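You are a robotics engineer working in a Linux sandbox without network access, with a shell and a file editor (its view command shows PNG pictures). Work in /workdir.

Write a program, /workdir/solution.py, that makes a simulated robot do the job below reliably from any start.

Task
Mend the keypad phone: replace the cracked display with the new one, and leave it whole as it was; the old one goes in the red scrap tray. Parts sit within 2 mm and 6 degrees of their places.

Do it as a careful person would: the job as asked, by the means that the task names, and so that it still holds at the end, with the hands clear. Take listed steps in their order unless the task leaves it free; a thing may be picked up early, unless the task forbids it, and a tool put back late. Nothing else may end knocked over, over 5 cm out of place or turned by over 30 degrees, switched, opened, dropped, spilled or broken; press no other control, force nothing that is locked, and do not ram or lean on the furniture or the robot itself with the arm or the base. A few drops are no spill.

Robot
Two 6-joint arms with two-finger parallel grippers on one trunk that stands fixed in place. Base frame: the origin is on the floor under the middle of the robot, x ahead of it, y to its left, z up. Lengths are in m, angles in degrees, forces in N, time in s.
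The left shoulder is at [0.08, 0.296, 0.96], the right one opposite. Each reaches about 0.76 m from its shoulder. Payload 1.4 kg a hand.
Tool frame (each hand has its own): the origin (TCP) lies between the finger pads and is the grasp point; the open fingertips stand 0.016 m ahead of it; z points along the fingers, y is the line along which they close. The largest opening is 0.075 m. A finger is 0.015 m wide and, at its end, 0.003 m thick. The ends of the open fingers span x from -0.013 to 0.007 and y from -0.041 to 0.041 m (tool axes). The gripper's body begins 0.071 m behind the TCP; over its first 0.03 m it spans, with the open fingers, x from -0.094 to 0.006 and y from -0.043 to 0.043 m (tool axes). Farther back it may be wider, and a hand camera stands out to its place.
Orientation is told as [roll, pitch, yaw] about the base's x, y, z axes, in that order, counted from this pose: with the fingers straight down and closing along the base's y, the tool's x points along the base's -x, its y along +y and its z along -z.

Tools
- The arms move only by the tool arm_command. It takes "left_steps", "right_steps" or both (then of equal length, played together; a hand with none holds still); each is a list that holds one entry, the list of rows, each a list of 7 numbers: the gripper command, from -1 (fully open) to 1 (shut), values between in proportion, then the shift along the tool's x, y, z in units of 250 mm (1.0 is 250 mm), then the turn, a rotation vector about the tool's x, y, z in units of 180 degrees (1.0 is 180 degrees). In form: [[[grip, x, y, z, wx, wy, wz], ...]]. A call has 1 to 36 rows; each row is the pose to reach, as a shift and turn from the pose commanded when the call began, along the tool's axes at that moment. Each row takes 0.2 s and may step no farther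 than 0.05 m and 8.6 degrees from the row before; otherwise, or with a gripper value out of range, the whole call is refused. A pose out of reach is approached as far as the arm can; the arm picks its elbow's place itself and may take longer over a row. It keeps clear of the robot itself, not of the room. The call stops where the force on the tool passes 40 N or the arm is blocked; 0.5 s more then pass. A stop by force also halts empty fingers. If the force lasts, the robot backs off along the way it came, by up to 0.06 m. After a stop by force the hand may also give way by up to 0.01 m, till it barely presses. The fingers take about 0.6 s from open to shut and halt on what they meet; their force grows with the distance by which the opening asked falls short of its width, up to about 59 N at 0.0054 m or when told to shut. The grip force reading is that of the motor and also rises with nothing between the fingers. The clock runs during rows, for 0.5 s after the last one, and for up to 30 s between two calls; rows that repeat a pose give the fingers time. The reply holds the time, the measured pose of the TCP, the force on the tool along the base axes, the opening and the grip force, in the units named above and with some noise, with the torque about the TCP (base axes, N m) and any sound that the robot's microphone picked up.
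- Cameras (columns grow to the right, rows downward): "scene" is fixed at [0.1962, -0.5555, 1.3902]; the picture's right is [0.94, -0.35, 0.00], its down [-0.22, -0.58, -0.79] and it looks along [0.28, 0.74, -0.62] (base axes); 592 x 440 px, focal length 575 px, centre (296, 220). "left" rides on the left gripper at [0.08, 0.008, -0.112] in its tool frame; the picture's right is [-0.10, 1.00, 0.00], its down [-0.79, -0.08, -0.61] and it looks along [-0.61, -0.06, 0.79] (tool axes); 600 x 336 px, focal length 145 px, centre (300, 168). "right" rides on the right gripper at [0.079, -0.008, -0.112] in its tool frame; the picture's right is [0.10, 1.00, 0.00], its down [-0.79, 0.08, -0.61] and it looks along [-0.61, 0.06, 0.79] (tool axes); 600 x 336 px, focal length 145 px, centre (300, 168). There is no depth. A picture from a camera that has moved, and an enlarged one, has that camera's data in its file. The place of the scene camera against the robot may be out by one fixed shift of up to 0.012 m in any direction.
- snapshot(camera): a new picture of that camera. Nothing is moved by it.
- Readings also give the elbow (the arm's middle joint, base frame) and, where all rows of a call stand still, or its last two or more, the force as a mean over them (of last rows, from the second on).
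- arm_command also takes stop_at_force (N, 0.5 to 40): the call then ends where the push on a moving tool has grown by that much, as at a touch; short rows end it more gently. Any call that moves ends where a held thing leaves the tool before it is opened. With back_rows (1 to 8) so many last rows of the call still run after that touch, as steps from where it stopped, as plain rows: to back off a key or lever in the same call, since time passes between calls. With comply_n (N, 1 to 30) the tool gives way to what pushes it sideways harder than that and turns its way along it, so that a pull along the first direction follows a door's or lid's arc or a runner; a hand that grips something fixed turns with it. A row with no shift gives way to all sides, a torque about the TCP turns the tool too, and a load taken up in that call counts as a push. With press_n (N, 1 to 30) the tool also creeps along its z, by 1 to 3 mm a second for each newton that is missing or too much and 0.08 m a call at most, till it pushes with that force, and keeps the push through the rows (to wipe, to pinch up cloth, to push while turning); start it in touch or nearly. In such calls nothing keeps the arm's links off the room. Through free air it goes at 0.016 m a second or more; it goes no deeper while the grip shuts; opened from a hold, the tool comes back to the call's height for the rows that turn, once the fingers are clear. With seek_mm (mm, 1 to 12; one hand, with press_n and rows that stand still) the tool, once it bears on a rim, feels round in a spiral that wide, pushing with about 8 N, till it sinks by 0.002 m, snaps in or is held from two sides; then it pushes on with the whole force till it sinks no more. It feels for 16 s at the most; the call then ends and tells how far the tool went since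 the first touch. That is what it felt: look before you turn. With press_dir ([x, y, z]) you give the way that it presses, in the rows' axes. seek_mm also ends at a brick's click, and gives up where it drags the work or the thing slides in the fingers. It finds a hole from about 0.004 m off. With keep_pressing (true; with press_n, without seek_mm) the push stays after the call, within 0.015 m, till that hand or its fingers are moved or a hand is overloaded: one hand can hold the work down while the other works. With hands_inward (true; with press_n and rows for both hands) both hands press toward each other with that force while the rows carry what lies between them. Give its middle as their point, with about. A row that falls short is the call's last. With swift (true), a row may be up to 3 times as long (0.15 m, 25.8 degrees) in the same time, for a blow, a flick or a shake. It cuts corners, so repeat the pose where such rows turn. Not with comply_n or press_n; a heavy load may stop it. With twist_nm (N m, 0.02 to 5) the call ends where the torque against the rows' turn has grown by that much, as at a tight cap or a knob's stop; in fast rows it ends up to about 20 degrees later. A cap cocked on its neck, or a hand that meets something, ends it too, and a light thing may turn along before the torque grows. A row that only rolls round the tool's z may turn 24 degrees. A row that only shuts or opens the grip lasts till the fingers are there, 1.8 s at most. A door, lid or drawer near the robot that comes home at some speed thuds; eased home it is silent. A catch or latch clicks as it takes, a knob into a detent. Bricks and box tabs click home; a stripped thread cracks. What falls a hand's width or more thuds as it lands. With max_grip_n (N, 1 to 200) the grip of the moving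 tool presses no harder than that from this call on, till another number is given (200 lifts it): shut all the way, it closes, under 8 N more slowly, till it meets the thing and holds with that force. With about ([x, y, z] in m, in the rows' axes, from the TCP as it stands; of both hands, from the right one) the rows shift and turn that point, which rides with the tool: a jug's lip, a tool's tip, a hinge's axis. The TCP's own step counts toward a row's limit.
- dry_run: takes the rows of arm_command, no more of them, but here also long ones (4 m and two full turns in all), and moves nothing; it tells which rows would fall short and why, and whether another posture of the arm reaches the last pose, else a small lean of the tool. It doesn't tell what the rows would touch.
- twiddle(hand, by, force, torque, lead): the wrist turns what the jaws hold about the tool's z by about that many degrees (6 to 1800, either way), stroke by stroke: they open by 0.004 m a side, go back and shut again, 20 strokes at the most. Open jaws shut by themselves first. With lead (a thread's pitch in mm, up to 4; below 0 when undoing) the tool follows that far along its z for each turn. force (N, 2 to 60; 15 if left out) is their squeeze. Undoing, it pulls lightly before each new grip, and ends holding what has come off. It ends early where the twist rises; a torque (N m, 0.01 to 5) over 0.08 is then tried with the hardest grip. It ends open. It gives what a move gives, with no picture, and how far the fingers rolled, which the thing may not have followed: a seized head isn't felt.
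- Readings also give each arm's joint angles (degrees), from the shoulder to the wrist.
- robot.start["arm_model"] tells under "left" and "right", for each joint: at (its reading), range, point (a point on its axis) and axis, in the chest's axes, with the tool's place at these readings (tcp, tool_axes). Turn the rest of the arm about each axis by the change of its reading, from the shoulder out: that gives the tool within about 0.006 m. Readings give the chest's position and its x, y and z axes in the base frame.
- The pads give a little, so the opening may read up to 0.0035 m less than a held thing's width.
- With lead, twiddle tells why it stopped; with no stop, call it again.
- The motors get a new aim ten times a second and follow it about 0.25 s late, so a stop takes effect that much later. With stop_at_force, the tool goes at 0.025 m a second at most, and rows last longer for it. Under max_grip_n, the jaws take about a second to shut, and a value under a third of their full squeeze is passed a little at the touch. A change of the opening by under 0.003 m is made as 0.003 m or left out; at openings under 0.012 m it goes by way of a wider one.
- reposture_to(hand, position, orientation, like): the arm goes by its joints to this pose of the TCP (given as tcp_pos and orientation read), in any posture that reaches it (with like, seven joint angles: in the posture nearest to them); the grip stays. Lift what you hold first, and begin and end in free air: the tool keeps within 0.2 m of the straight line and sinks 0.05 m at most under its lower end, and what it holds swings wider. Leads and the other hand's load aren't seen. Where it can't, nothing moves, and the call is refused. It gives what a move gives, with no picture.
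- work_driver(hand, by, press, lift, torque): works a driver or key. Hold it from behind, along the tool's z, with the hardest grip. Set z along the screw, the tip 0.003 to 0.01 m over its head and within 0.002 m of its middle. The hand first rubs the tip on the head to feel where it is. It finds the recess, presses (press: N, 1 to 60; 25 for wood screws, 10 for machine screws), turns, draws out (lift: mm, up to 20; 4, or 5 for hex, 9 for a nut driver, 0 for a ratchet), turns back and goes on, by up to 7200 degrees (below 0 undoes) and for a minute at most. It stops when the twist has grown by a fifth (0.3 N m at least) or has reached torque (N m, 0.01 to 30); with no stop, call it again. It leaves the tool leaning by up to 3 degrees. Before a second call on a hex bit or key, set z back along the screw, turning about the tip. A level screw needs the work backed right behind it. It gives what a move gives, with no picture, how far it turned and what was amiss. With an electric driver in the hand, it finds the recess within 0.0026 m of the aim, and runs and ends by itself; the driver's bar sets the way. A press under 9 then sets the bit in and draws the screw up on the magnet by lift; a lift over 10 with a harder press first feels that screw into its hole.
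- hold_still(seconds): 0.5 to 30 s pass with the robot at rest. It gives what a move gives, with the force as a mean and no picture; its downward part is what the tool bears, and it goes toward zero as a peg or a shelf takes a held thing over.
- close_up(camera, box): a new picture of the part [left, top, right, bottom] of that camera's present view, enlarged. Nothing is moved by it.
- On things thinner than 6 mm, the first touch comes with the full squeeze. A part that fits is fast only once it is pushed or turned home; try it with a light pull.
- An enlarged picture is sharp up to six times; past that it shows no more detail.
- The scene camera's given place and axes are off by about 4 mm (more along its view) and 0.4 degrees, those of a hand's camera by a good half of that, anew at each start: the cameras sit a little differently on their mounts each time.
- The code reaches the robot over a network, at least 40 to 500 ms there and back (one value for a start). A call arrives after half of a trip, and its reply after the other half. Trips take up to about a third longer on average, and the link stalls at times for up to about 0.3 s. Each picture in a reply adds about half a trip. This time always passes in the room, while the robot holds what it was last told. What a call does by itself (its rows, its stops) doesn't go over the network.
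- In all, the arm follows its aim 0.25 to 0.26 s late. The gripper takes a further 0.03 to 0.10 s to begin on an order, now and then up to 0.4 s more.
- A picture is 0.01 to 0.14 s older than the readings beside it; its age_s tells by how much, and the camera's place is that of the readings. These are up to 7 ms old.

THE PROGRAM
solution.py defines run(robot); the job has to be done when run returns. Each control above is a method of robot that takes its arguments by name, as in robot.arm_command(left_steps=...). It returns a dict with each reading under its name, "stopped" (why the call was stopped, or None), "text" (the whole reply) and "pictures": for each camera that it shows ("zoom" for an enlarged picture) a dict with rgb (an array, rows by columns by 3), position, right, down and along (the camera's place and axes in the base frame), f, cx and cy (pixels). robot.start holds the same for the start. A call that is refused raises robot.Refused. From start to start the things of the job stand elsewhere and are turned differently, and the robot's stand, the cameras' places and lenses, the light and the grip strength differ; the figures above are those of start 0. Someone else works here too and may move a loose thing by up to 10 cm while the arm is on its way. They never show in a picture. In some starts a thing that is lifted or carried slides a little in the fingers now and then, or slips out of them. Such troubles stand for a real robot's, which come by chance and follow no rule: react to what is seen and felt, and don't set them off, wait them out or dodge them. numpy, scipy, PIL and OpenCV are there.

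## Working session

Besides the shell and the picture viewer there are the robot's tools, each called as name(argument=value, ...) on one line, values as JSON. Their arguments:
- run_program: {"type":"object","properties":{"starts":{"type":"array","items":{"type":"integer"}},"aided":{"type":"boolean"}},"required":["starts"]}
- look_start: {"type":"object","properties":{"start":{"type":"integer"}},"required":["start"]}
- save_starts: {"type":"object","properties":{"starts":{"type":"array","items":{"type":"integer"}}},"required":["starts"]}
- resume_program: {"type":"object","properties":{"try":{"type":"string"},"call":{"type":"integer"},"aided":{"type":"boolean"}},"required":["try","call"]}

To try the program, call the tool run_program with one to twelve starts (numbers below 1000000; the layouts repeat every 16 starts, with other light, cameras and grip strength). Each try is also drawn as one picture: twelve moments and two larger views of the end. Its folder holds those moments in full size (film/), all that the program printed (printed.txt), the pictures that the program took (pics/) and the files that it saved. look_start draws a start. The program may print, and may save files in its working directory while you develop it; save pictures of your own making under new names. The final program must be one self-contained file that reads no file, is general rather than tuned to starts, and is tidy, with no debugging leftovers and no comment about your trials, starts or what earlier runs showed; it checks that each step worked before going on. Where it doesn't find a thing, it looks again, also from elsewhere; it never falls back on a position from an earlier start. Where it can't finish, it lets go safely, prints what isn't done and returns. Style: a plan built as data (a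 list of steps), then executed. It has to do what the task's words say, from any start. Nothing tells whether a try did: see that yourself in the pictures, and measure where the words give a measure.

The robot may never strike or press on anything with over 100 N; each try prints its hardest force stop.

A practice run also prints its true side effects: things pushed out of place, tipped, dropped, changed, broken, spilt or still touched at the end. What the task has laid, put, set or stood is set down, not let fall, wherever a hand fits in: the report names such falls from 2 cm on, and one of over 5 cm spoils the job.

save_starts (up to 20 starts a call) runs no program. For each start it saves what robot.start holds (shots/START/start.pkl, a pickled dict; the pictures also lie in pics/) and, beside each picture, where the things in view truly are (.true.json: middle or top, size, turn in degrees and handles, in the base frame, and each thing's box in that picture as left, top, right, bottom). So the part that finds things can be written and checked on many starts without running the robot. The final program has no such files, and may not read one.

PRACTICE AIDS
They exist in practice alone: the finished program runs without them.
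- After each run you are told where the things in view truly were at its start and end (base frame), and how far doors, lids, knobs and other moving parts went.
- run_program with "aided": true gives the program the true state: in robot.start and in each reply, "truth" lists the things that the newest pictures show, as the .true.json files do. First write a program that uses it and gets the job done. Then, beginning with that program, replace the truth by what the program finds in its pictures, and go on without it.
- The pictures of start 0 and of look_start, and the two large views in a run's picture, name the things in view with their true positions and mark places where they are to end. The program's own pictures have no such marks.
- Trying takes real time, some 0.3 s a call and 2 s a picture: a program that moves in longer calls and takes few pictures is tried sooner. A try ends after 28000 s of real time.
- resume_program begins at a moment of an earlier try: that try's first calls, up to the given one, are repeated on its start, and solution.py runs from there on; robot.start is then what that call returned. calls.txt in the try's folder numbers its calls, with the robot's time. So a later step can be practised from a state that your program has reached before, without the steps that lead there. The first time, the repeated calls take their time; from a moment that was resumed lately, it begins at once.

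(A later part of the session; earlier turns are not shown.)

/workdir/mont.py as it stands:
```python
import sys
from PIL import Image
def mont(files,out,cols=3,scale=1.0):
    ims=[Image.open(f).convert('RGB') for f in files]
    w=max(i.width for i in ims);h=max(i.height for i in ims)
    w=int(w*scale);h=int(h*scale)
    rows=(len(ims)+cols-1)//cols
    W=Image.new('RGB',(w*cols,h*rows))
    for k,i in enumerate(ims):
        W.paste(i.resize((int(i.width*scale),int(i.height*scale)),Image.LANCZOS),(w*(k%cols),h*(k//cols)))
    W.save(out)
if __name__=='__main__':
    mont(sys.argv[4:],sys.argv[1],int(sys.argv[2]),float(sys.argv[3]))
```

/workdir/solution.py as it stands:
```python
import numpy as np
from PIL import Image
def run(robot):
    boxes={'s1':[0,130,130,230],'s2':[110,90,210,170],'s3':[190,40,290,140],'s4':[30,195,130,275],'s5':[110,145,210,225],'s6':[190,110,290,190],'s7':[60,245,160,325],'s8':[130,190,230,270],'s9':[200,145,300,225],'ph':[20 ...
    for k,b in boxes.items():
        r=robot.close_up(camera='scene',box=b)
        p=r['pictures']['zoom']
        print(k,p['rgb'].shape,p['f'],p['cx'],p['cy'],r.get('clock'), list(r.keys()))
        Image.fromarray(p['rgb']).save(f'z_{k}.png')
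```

View /workdir/m.png

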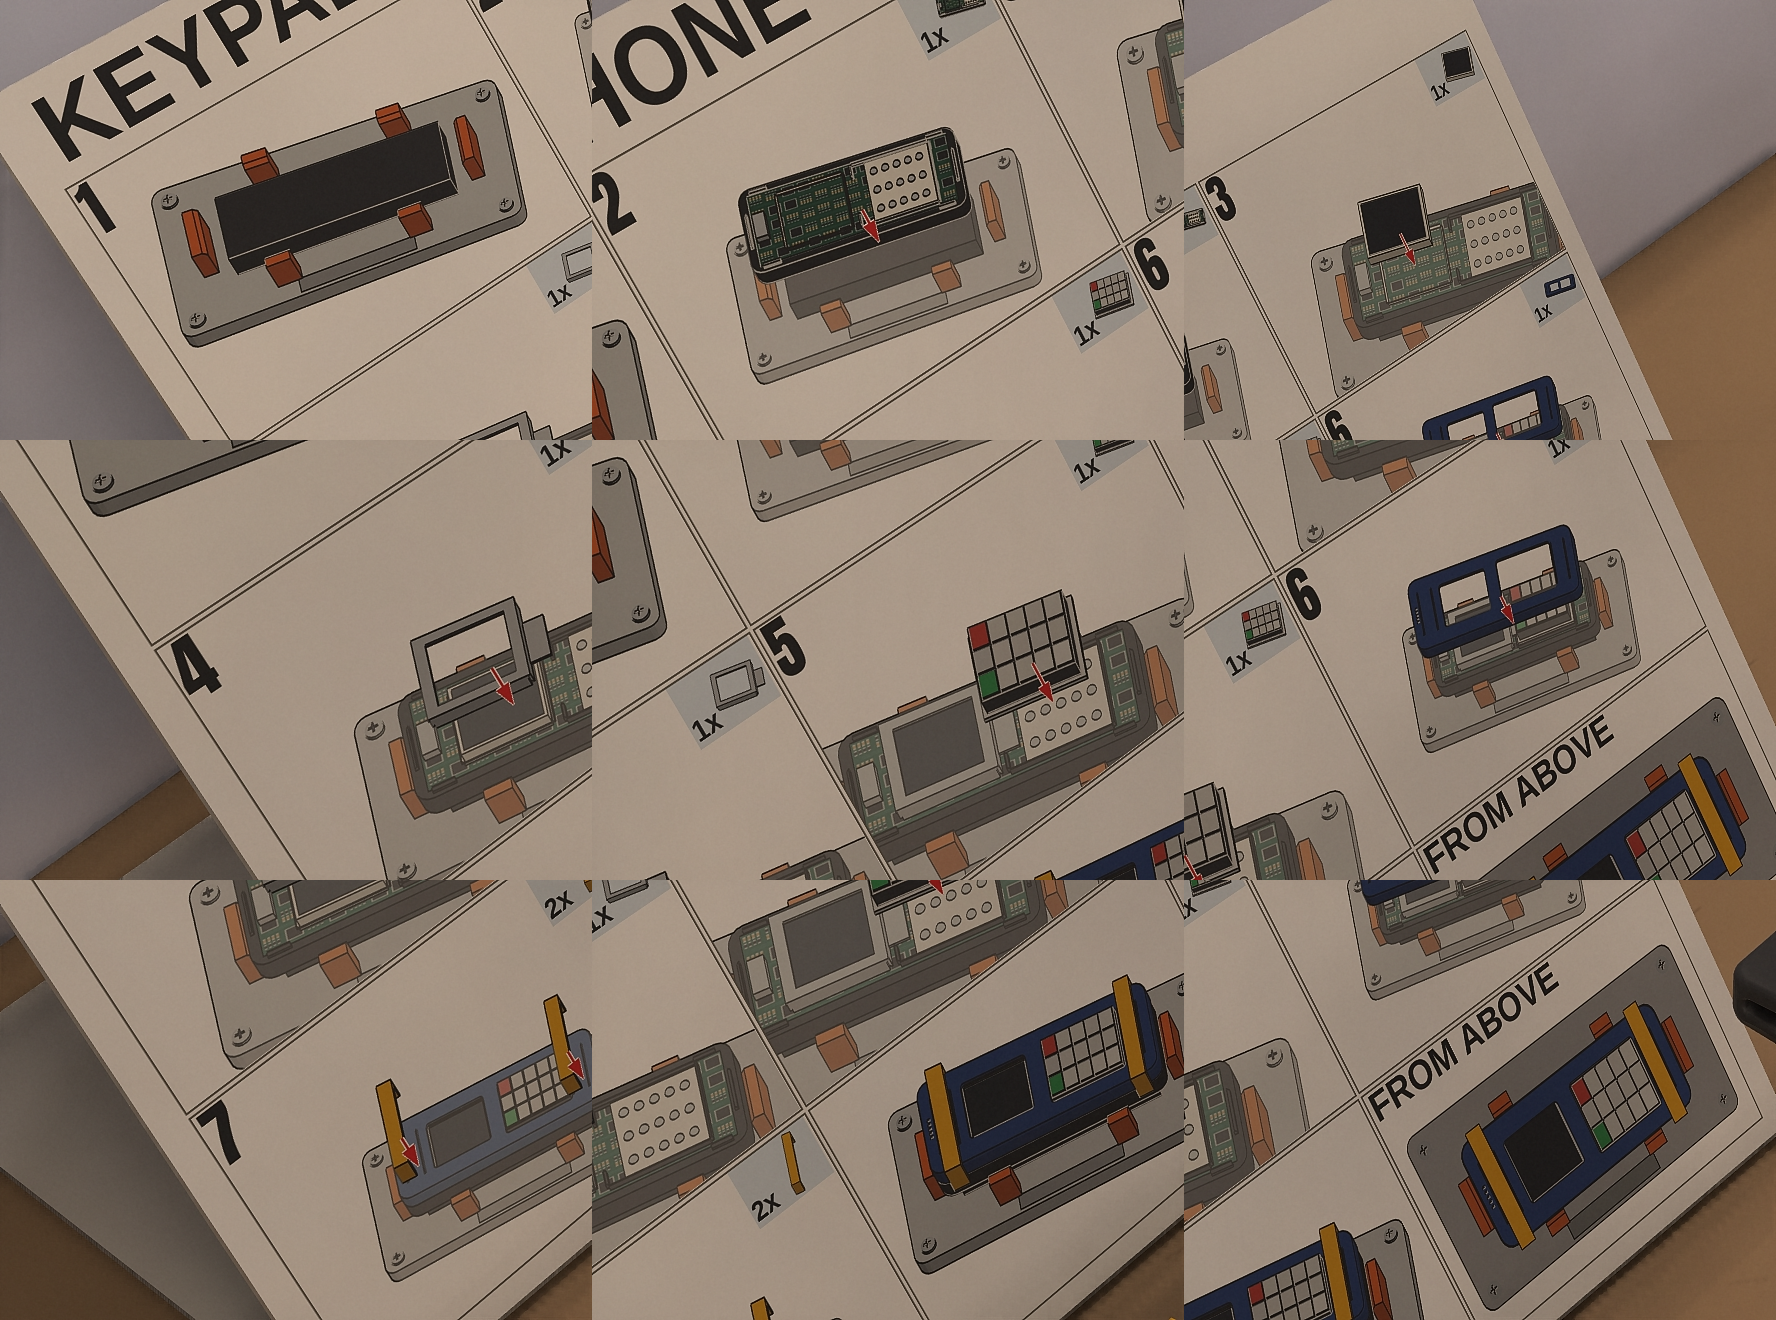

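View /workdir/m2.png

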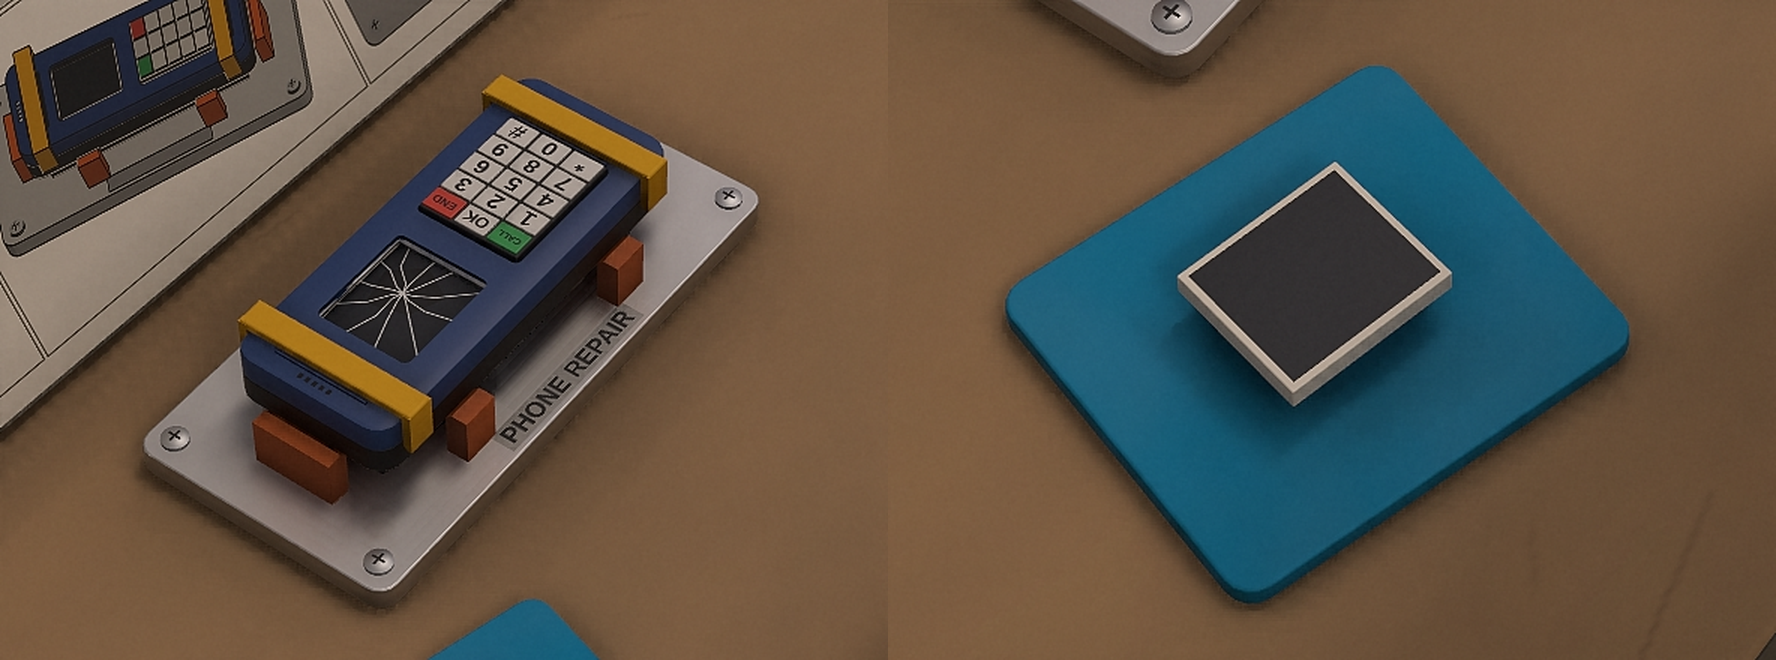

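```bash
cd /workdir
cat > base.py <<'EOF'
import numpy as np, pickle, time
from scipy.spatial.transform import Rotation as Rot
R0=np.diag([-1.,1.,-1.])
def rpy2R(o): return Rot.from_euler('xyz',o,degrees=True).as_matrix()@R0
def R2rpy(R): return Rot.from_matrix(R@R0).as_euler('xyz',degrees=True)
def T_(R,p):
    T=np.eye(4);T[:3,:3]=R;T[:3,3]=p;return T
def pose(p,o): return T_(rpy2R(o),p)
class Arm:
    def __init__(s,robot,side):
        s.r=robot;s.side=side;s.last=robot.start
        s.cmd=s.read();s.grip=-1 if robot.start[side+'_grip_width']>0.07 else 1
    def read(s): return pose(s.last[s.side+'_tcp_pos'],s.last[s.side+'_orientation'])
    def rows(s,T,grip,step=0.04,ang=8,hold=0):
        D=np.linalg.inv(s.cmd)@T
        rv=Rot.from_matrix(D[:3,:3]).as_rotvec(degrees=True)
        n=int(max(1,np.ceil(np.linalg.norm(D[:3,3])/step),np.ceil(np.linalg.norm(rv)/ang)))
        rows=[[grip,*(D[:3,3]*k/n/0.25),*(rv*k/n/180)] for k in range(1,n+1)]
        rows+= [rows[-1]]*hold
        return [[float(v) for v in r] for r in rows]
    def go(s,T,grip=None,step=0.04,ang=8,hold=0,**kw):
        if grip is not None: s.grip=grip
        rows=s.rows(T,s.grip,step,ang,hold)
        s.last=s.r.arm_command(**{s.side+'_steps':[rows]},**kw)
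        s.cmd=T.copy()
        return s.last
    def err(s):
        M=s.read()
        return np.round((M[:3,3]-s.cmd[:3,3])*1000,1),np.round(Rot.from_matrix(M[:3,:3]@s.cmd[:3,:3].T).as_rotvec(degrees=True),1)
def truth(rep,name):
    return [t for t in rep['truth'] if t['name']==name]
EOF
cat base.py > solution.py; cat >> solution.py <<'EOF'
def run(robot):
    print(type(robot.start['truth']), str(robot.start['truth'])[:300])
    L=Arm(robot,'left');Rr=Arm(robot,'right')
    ph=np.array([0.5,0.135,0.766])
    t=time.time()
    r=Rr.go(pose([0.3,-0.25,0.96],[0,0,0]))
    print(r['text']);print(list(r.keys()),list(r['pictures'].keys()),time.time()-t, Rr.err())
    t=time.time()
    r=L.go(pose(ph+[0,0.03,0.10],[0,0,-90]))
    print(r['text']);print(list(r['pictures'].keys()),time.time()-t, L.err())
    t=time.time()
    r=robot.close_up(camera='left',box=[200,60,400,200]);print(r['text'],time.time()-t)
    r=L.go(pose(ph+[0,0.053,0.05],[0,0,-90]));print(L.err(),r['clock'])
    r=robot.close_up(camera='left',box=[200,110,400,222]);print(r['text'])
    r=robot.close_up(camera='left',box=[250,140,350,196]);print(r['text'])
    r=robot.hold_still(seconds=0.5);print(r['text'])
    r=L.go(L.cmd,grip=1);print(L.err(),r['clock'],r['left_grip_width'])
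    r=robot.close_up(camera='left',box=[250,140,350,196]);print(r['text'])
    r=robot.snapshot(camera='left');print(r['text'])
    r=robot.dry_run(left_steps=[[[1,0,0,0.1,0,0,0],[1,-2,0,0.1,0,0,0]]]);print(r['text'],list(r.keys()))
EOF
```

```text
(no output)
```

run_program(starts=[0], aided=true)

```text
start 0: the program ran to its end; ended at 10 s after 11 calls; force stops 0; side effects: none; picture: runs/003_start0/film.png
truly, at the start (base frame, m): new display middle [0.478, 0.289, 0.755], turned -99.0 degrees; keypad middle [0.5, 0.11, 0.775], turned -90.0 degrees; keypad phone body middle [0.5, 0.135, 0.766], turned -90.0 degrees; blue front cover middle [0.5, 0.135, 0.774], turned -90.0 degrees; yellow guard middle [0.5, 0.188, 0.773], turned -90.0 degrees; yellow guard middle [0.5, 0.082, 0.773], turned -90.0 degrees; cracked display middle [0.5, 0.159, 0.771], turned -90.0 degrees; red scrap tray inside top [0.52, -0.165, 0.744], turned -90.0 degrees; display rest board middle [0.478, 0.289, 0.746], turned -103.0 degrees; red scrap tray middle [0.52, -0.165, 0.751], turned -90.0 degrees
truly, at the end (base frame, m): new display middle [0.478, 0.289, 0.755], turned -99.0 degrees; keypad middle [0.5, 0.11, 0.775], turned -90.0 degrees; keypad phone body middle [0.5, 0.135, 0.766], turned -90.0 degrees; steel retainer middle [0.5, 0.155, 0.772], turned -90.0 degrees; blue front cover middle [0.5, 0.135, 0.774], turned -90.0 degrees; yellow guard middle [0.5, 0.188, 0.773], turned -90.0 degrees; yellow guard middle [0.5, 0.082, 0.773], turned -90.0 degrees; cracked display middle [0.5, 0.159, 0.771], turned -90.0 degrees; red scrap tray inside top [0.52, -0.165, 0.744], turned -90.0 degrees; display rest board middle [0.478, 0.289, 0.746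], turned -103.0 degrees; phone repair leaflet middle [0.696, 0.065, 0.873], turned -90.0 degrees; red scrap tray middle [0.52, -0.165, 0.751], turned -90.0 degrees; aluminium plunger middle [0.396, -0.491, 0.781], turned -90.0 degrees; aluminium plunger middle [0.452, -0.491, 0.781], turned -90.0 degrees; aluminium plunger middle [0.396, -0.543, 0.781], turned -90.0 degrees; green cartridge middle [0.508, -0.491, 0.789], turned -90.0 degrees
_joint angles', 'left_elbow', 'right_tcp_pos', 'right_orientation', 'right_force', 'right_moment', 'right_grip_width', 'right_grip_force', 'right_joint angles', 'right_elbow', "right joints allow a turn about the tool's z of", 'chest position', 'chest axes', 'truth', 'pictures'] [] 1.0945515632629395 (array([ 0.7, -1.1, -0.3]), array([-0.8,  0.5, -0.6]))
clock: 5.0
left_tcp_pos: [0.4963, 0.1689, 0.8698]
left_orientation: [-0.6, 0.1, -89.4]
left_force: [-2.4, 1.7, 0.2]
left_moment: [0.03, 0.08, 0.0]
left_grip_width: 0.075
left_grip_force: 0.0
left_joint angles: [21.8, 49.9, 0.0, 58.5, 72.3, 89.9, -67.6]
left_elbow: [0.2658, 0.2182, 1.13]
right_tcp_pos: [0.3003, -0.2513, 0.9597]
right_orientation: [-0.8, 0.5, -0.6]
right_force: [2.7, 1.0, 0.6]
right_moment: [-0.09, 0.0, -0.02]
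right_grip_width: 0.075
right_grip_force: 0.2
right_joint angles: [10.0, 4.3, 0.0, 104.9, 71.4, 90.7, 10.6]
right_elbow: [0.0991, -0.2932, 1.223]
left joints allow a turn about the tool's z of: [50.0, -190.0]
chest position: [0.0001, -0.0002, 0.96]
chest axes: [[1.0, 0.0, 0.0], [0.0, 1.0, 0.0], [0.0, 0.0, 1.0]]
[] 1.8777832984924316 (array([-3.7,  3.9,  3.8]), array([0.1, 0.6, 0.6]))
2.40 times; it has an f, cx and cy of its own 1.146129846572876
(array([ 2.1, -2. ,  7.8]), array([-0.3, -0.6,  0.2])) 6.4
3.00 times; it has an f, cx and cy of its own
6.00 times; it has an f, cx and cy of its own
clock: 8.3
left_tcp_pos: [0.5019, 0.1862, 0.8236]
left_orientation: [0.5, -0.3, -89.7]
left_force: [-0.2, 0.3, 0.9]
left_mean force: [-0.4, -0.2, 1.19]
left_moment: [0.0, 0.09, 0.04]
left_grip_width: 0.075
left_grip_force: 0.1
left_joint angles: [19.6, 50.3, 0.0, 68.3, 60.8, 89.9, -70.1]
left_elbow: [0.2698, 0.225, 1.129]
right_tcp_pos: [0.3002, -0.2513, 0.9597]
right_orientation: [-0.8, 0.5, -0.6]
right_force: [2.0, 0.3, 0.2]
right_mean force: [1.77, 0.76, 0.67]
right_moment: [-0.05, 0.0, -0.02]
right_grip_width: 0.075
right_grip_force: 0.1
right_joint angles: [10.0, 4.3, 0.0, 104.9, 71.4, 90.7, 10.6]
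right_elbow: [0.0991, -0.2932, 1.223]
chest position: [0.0001, -0.0002, 0.96]
chest axes: [[1.0, 0.0, 0.0], [0.0, 1.0, 0.0], [0.0, 0.0, 1.0]]
(array([ 0.9, -1.4,  6.1]), array([-0.2, -0.4, -0.1])) 9.6 0.0
6.00 times; it has an f, cx and cy of its own
taken
left hand would fall short: row 2 (row 2: the arm can't take that pose from this posture; short by 0.358 m and 0.0 degrees; no clear posture reaches the last pose from here) ['stopped', 'text', 'left hand would fall short', 'truth', 'pictures']
```

```bash
cd /workdir; head -c 2500 runs/003_start0/printed.txt; ls runs/003_start0/pics; cat runs/003_start0/calls.txt | cut -c1-200; python3 mont.py m.png 2 1.5 runs/003_start0/pics/00[1-9]*.png runs/003_start0/pics/01*.png
```

```text
<class 'list'> [{'name': 'new display', 'centre': [0.478, 0.289, 0.755], 'size': [0.038, 0.033, 0.005], 'yaw': -99.0, 'tilt': 0, 'foot_top_z': [0.753, 0.758]}, {'name': 'keypad', 'centre': [0.5, 0.11, 0.775], 'size': [0.046, 0.038, 0.009], 'yaw': -90.0, 'tilt': 0, 'foot_top_z': [0.77, 0.78]}, {'name': 'keypad phon
clock: 1.9
left_tcp_pos: [0.3168, 0.2372, 1.0273]
left_orientation: [-0.2, -0.4, 0.0]
left_force: [0.9, -0.1, -0.7]
left_moment: [0.02, -0.02, 0.0]
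left_grip_width: 0.075
left_grip_force: 0.1
left_joint angles: [11.7, 8.1, 0.0, 85.0, 86.4, 89.9, 11.8]
left_elbow: [0.1158, 0.288, 1.2208]
right_tcp_pos: [0.3007, -0.2511, 0.9597]
right_orientation: [-0.8, 0.5, -0.6]
right_force: [4.1, 1.1, 1.0]
right_moment: [-0.04, 0.0, -0.05]
right_grip_width: 0.075
right_grip_force: 0.0
right_joint angles: [10.0, 4.4, 0.0, 104.8, 71.5, 90.7, 10.6]
right_elbow: [0.1, -0.2931, 1.2228]
right joints allow a turn about the tool's z of: [110.0, -130.0]
chest position: [0.0001, -0.0002, 0.96]
chest axes: [[1.0, 0.0, 0.0], [0.0, 1.0, 0.0], [0.0, 0.0, 1.0]]
['stopped', 'text', 'clock', 'left_tcp_pos', 'left_orientation', 'left_force', 'left_moment', 'left_grip_width', 'left_grip_force', 'left_joint angles', 'left_elbow', 'right_tcp_pos', 'right_orientation', 'right_force', 'right_moment', 'right_grip_width', 'right_grip_force', 'right_joint angles', 'right_elbow', "right joints allow a turn about the tool's z of", 'chest position', 'chest axes', 'truth', 'pictures'] [] 1.0945515632629395 (array([ 0.7, -1.1, -0.3]), array([-0.8,  0.5, -0.6]))
clock: 5.0
left_tcp_pos: [0.4963, 0.1689, 0.8698]
left_orientation: [-0.6, 0.1, -89.4]
left_force: [-2.4, 1.7, 0.2]
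left_moment: [0.03, 0.08, 0.0]
left_grip_width: 0.075
left_grip_force: 0.0
left_joint angles: [21.8, 49.9, 0.0, 58.5, 72.3, 89.9, -67.6]
left_elbow: [0.2658, 0.2182, 1.13]
right_tcp_pos: [0.3003, -0.2513, 0.9597]
right_orientation: [-0.8, 0.5, -0.6]
right_force: [2.7, 1.0, 0.6]
right_moment: [-0.09, 0.0, -0.02]
right_grip_width: 0.075
right_grip_force: 0.2
right_joint angles: [10.0, 4.3, 0.0, 104.9, 71.4, 90.7, 10.6]
right_elbow: [0.0991, -0.2932, 1.223]
left joints allow a turn about the tool's z of: [50.0, -190.0]
chest position: [0.0001, -0.0002, 0.96]
chest axes: [[1.0, 0.0, 0.0], [0.0, 1.0, 0.0], [0.0, 0.0, 1.0]]
[] 1.8777832984924316 (array([-3.7,  3.9,  3.8]), array([0.1, 0.6, 0.6]))
2.40 times; it has an f, cx and cy of its own 1.146129846572876
(array([ 2.1, -2. ,  7.8]), array([-0.3, -0.6,  0.2])) 6.4
3.00 time000_left.json
000_left.png
000_right.json
000_right.png
000_scene.json
000_scene.png
004_zoom.json
004_zoom.png
006_zoom.json
006_zoom.png
007_zoom.json
007_zoom.png
010_zoom.json
010_zoom.png
011_left.json
011_left.png
1 1.9 s arm_command
2 5.0 s arm_command
3 5.2 s close_up
4 6.4 s arm_command
5 6.6 s close_up
6 7.0 s close_up
7 8.3 s hold_still
8 9.6 s arm_command
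9 9.8 s close_up
10 10.1 s snapshot
11 10.3 s dry_run
```

View /workdir/m.png

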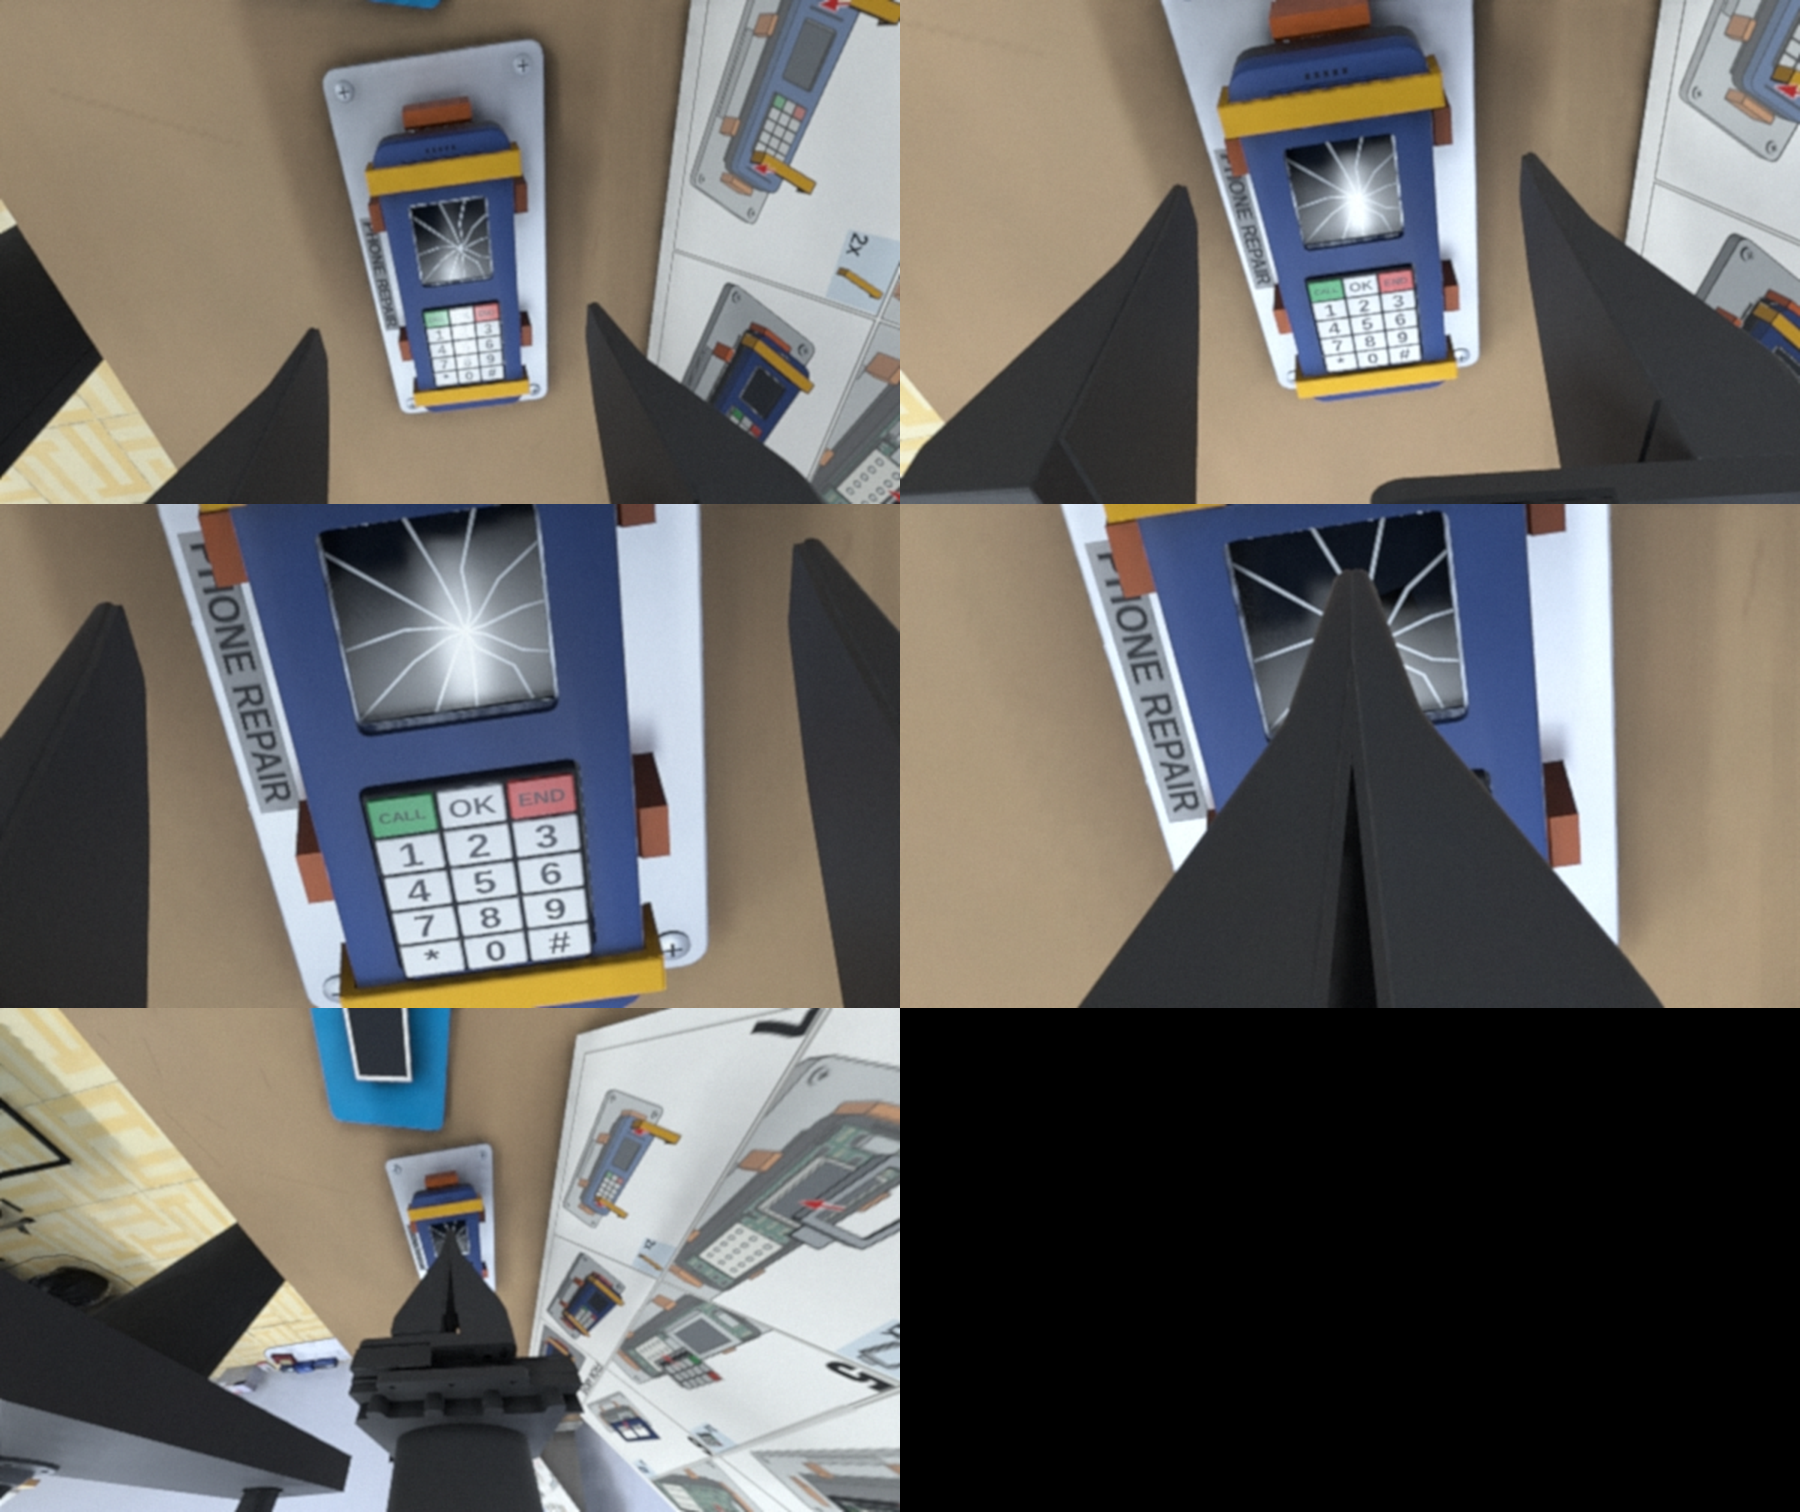

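View /workdir/runs/003_start0/film.png

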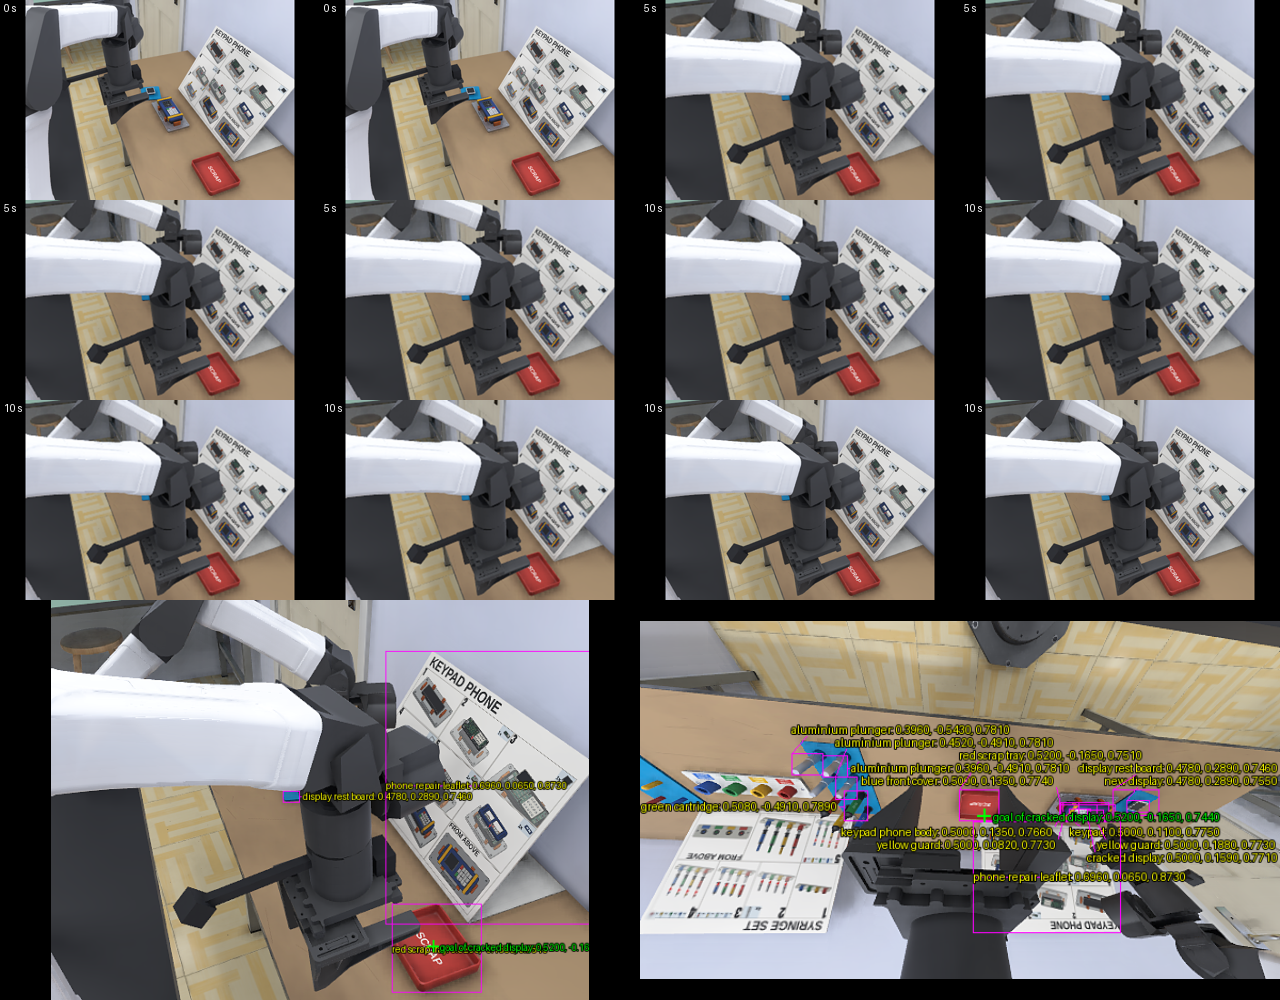

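```bash
cd /workdir; cat >> base.py <<'EOF'
class Log:
    def __init__(s,robot): s.r=robot;s.start=robot.start;s.log=[];s.Refused=robot.Refused
    def __getattr__(s,n):
        f=getattr(s.r,n)
        def g(**kw):
            r=f(**kw);s.log.append((n,kw,r));return r
        return g
    def note(s,x): s.log.append(('note',x,None))
    def save(s): pickle.dump((s.start,s.log),open('log.pkl','wb'))
EOF
cat base.py > solution.py; cat >> solution.py <<'EOF'
def run(robot):
    robot=Log(robot)
    L=Arm(robot,'left');Rr=Arm(robot,'right')
    ph=np.array([0.5,0.135,0.766])
    Rr.go(pose([0.25,-0.45,0.96],[0,0,0]))
    def go(T,tag,**kw):
        r=L.go(T,**kw);robot.note((tag,T.copy(),L.read(),r['clock'],r['left_joint angles'],r['left_force']))
        print(tag,*L.err(),r['clock'],r['left_force'])
    P=ph+[0,0.0,0.06]
    go(pose(P+[0,0,0.05],[0,0,-90]),'a')
    go(pose(P,[0,0,-90]),'b')
    for k in range(8): go(pose(P,[0,0,-90]),'hold',hold=k*2)
    robot.close_up(camera='left',box=[200,70,400,182])
    for ax in range(3):
        for d in [2,4,6,8,10,12,14,16,14,12,10,8,6,4,2,0,-2,-4,-6,-8,-6,-4,-2,0]:
            e=np.zeros(3);e[ax]=d/1000
            go(pose(P+e,[0,0,-90]),f'ax{ax} {d}')
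            if d in(16,-8,4): robot.close_up(camera='left',box=[200,70,400,182])
    for d,o in [([0,0.02,0.03],[0,0,-90]),([0,-0.03,0.0],[0,0,-90]),([0,-0.03,0.0],[0,0,-60]),([-0.03,0,0.0],[0,0,-30]),([-0.03,0,0.0],[0,0,0]),([-0.03,0,0.0],[0,0,45]),([-0.03,0,0.0],[0,0,80]),([-0.03,0,0.02],[0,-25,0])]:
        go(pose(P+d,o),'view',hold=3)
        robot.close_up(camera='left',box=[200,70,400,182])
    robot.save()
EOF
```

```text
(no output)
```

run_program(starts=[0])

```text
start 0: the program ran to its end; ended at 117 s after 112 calls; force stops 0; side effects: none; picture: runs/004_start0/film.png
truly, at the start (base frame, m): new display middle [0.478, 0.289, 0.755], turned -99.0 degrees; keypad middle [0.5, 0.11, 0.775], turned -90.0 degrees; keypad phone body middle [0.5, 0.135, 0.766], turned -90.0 degrees; blue front cover middle [0.5, 0.135, 0.774], turned -90.0 degrees; yellow guard middle [0.5, 0.188, 0.773], turned -90.0 degrees; yellow guard middle [0.5, 0.082, 0.773], turned -90.0 degrees; cracked display middle [0.5, 0.159, 0.771], turned -90.0 degrees; red scrap tray inside top [0.52, -0.165, 0.744], turned -90.0 degrees; display rest board middle [0.478, 0.289, 0.746], turned -103.0 degrees; red scrap tray middle [0.52, -0.165, 0.751], turned -90.0 degrees
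truly, at the end (base frame, m): new display middle [0.478, 0.289, 0.755], turned -99.0 degrees; keypad middle [0.5, 0.11, 0.775], turned -90.0 degrees; keypad phone body middle [0.5, 0.135, 0.766], turned -90.0 degrees; steel retainer middle [0.5, 0.155, 0.772], turned -90.0 degrees; blue front cover middle [0.5, 0.135, 0.774], turned -90.0 degrees; yellow guard middle [0.5, 0.188, 0.773], turned -90.0 degrees; yellow guard middle [0.5, 0.082, 0.773], turned -90.0 degrees; cracked display middle [0.5, 0.159, 0.771], turned -90.0 degrees; red scrap tray inside top [0.52, -0.165, 0.744], turned -90.0 degrees; display rest board middle [0.478, 0.289, 0.746], turned -103.0 degrees; phone repair leaflet middle [0.696, 0.065, 0.873], turned -90.0 degrees; aluminium plunger middle [0.396, -0.491, 0.781], turned -90.0 degrees; aluminium plunger middle [0.396, -0.543, 0.781], turned -90.0 degrees; aluminium plunger middle [0.452, -0.491, 0.781], turned -90.0 degrees; aluminium plunger middle [0.452, -0.543, 0.781], turned -90.0 degrees; green cartridge middle [0.508, -0.491, 0.789], turned -90.0 degrees
 -0.3 -0.1] 65.4 [-2.8, 1.7, -0.4]
ax1 -2 [2.3 1.2 3.4] [-0.5 -0.6 -0.1] 66.3 [-4.3, 3.1, 0.8]
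ax1 -4 [2.1 0.8 4.4] [-0.5 -0.7  0. ] 67.2 [-4.3, 1.6, 0.1]
ax1 -6 [2.6 1.2 4.9] [-0.5 -0.7  0. ] 68.2 [-6.0, 2.6, -0.6]
ax1 -8 [3.  0.8 4.2] [-0.5 -0.7 -0.1] 69.1 [-4.3, 2.3, -0.4]
ax1 -6 [ 3.3 -0.8  4.4] [-0.6 -0.8  0. ] 70.3 [-0.2, 0.7, -0.3]
ax1 -4 [ 3.5 -2.3  4.2] [-0.6 -0.8  0. ] 71.2 [0.3, -0.5, 0.3]
ax1 -2 [ 1.4 -1.3  2.3] [-0.3 -0.3  0.2] 72.2 [4.7, -2.5, 0.3]
ax1 0 [ 1.2 -3.1  2. ] [-0.3 -0.2  0.1] 73.1 [2.2, -1.2, 0.6]
ax2 2 [ 1.1 -3.1 -0. ] [-0.3 -0.2  0.1] 74.0 [2.5, -0.8, 0.6]
ax2 4 [ 1.2 -2.6 -1.8] [-0.3 -0.2  0.1] 74.9 [1.4, -0.2, -0.9]
ax2 6 [ 0.6 -2.2 -3.7] [-0.2 -0.   0.1] 76.1 [0.1, 1.1, -0.3]
ax2 8 [-1.  -1.5 -5.2] [-0.   0.4  0.1] 77.0 [-1.8, 0.4, -1.6]
ax2 10 [-1.7 -0.9 -7.1] [0.1 0.6 0.1] 77.9 [-4.7, 2.6, -0.6]
ax2 12 [-2.  -0.6 -8.4] [0.2 0.7 0.1] 78.8 [-0.8, 0.2, -2.1]
ax2 14 [-2.  -1.1 -8.8] [0.2 0.7 0.1] 79.7 [-1.5, -0.7, -1.4]
ax2 16 [-1.6 -0.6 -9.4] [0.2 0.7 0.1] 80.6 [-0.8, 0.0, -0.1]
ax2 14 [-1.7 -2.  -7.2] [0.1 0.6 0.1] 81.8 [5.2, -2.3, -0.5]
ax2 12 [-1.5 -1.3 -5.3] [0.1 0.7 0.1] 82.7 [2.2, -1.3, -0.4]
ax2 10 [-1.4 -1.4 -3.2] [0.1 0.6 0.1] 83.7 [4.1, -1.6, 0.4]
ax2 8 [-1.9 -1.  -1.9] [0.2 0.7 0.1] 84.6 [2.6, -2.2, 0.6]
ax2 6 [-1.4 -1.2 -0.3] [0.1 0.6 0.1] 85.6 [3.2, -2.1, 0.7]
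ax2 4 [-2.4 -0.7 -1. ] [0.2 0.7 0.1] 86.5 [2.6, -0.9, 1.4]
ax2 2 [-1.9 -0.7  0.5] [0.1 0.6 0.2] 87.8 [4.8, -2.8, 0.4]
ax2 0 [-1.6 -1.1  1.6] [0.1 0.5 0.1] 88.8 [0.9, -1.6, 0.3]
ax2 -2 [-2.  -1.   1.8] [-0.   0.4  0.1] 89.7 [1.4, -0.7, 0.8]
ax2 -4 [-1.5 -0.8  2.1] [-0.   0.3  0.2] 90.5 [1.7, -1.5, 1.1]
ax2 -6 [-1.2 -1.2  3.6] [-0.1  0.2  0.1] 91.4 [1.0, -0.7, 1.9]
ax2 -8 [-0.5 -1.   5.2] [-0.1  0.1  0.2] 92.3 [4.4, -3.7, 0.0]
ax2 -6 [-0.9 -0.9  2.7] [-0.1  0.1  0.2] 93.5 [-1.4, 0.1, -0.8]
ax2 -4 [-0.9 -1.   0.5] [-0.1  0.1  0.2] 94.5 [-2.0, 0.5, 0.0]
ax2 -2 [-1.2 -1.2 -1.1] [-0.1  0.2  0.1] 95.3 [0.1, 0.1, -1.7]
ax2 0 [-0.3 -1.1 -2.3] [-0.2 -0.   0.2] 96.2 [0.2, -0.7, -0.1]
view [ 0.4 -2.4 -8.6] [-0.   0.3  0.2] 97.8 [3.4, -1.8, -0.2]
view [3.  0.6 4. ] [-0.6 -0.7 -0.2] 99.9 [-5.4, 2.2, -0.1]
view [ 1.9 -2.5  4.6] [-0.6 -0.8 -0.8] 102.3 [-4.6, 1.0, 0.8]
view [-2.6 -0.7 -6.2] [ 0.3  1.  -0.6] 104.7 [3.6, -1.8, -0.3]
view [-3.1 -0.1 -6.7] [ 0.4  1.2 -0.6] 107.1 [3.6, -1.5, -1.1]
view [-3.6 -0.4 -6.3] [ 0.4  1.2 -0.7] 110.0 [1.1, -0.9, -1.1]
view [-4.  -0.3 -6.2] [ 0.3  1.2 -0.7] 112.7 [3.0, -0.6, -0.4]
view [-2.1  2.4 -6.6] [0.5 1.2 0.5] 116.5 [3.4, -2.2, 0.0]
```

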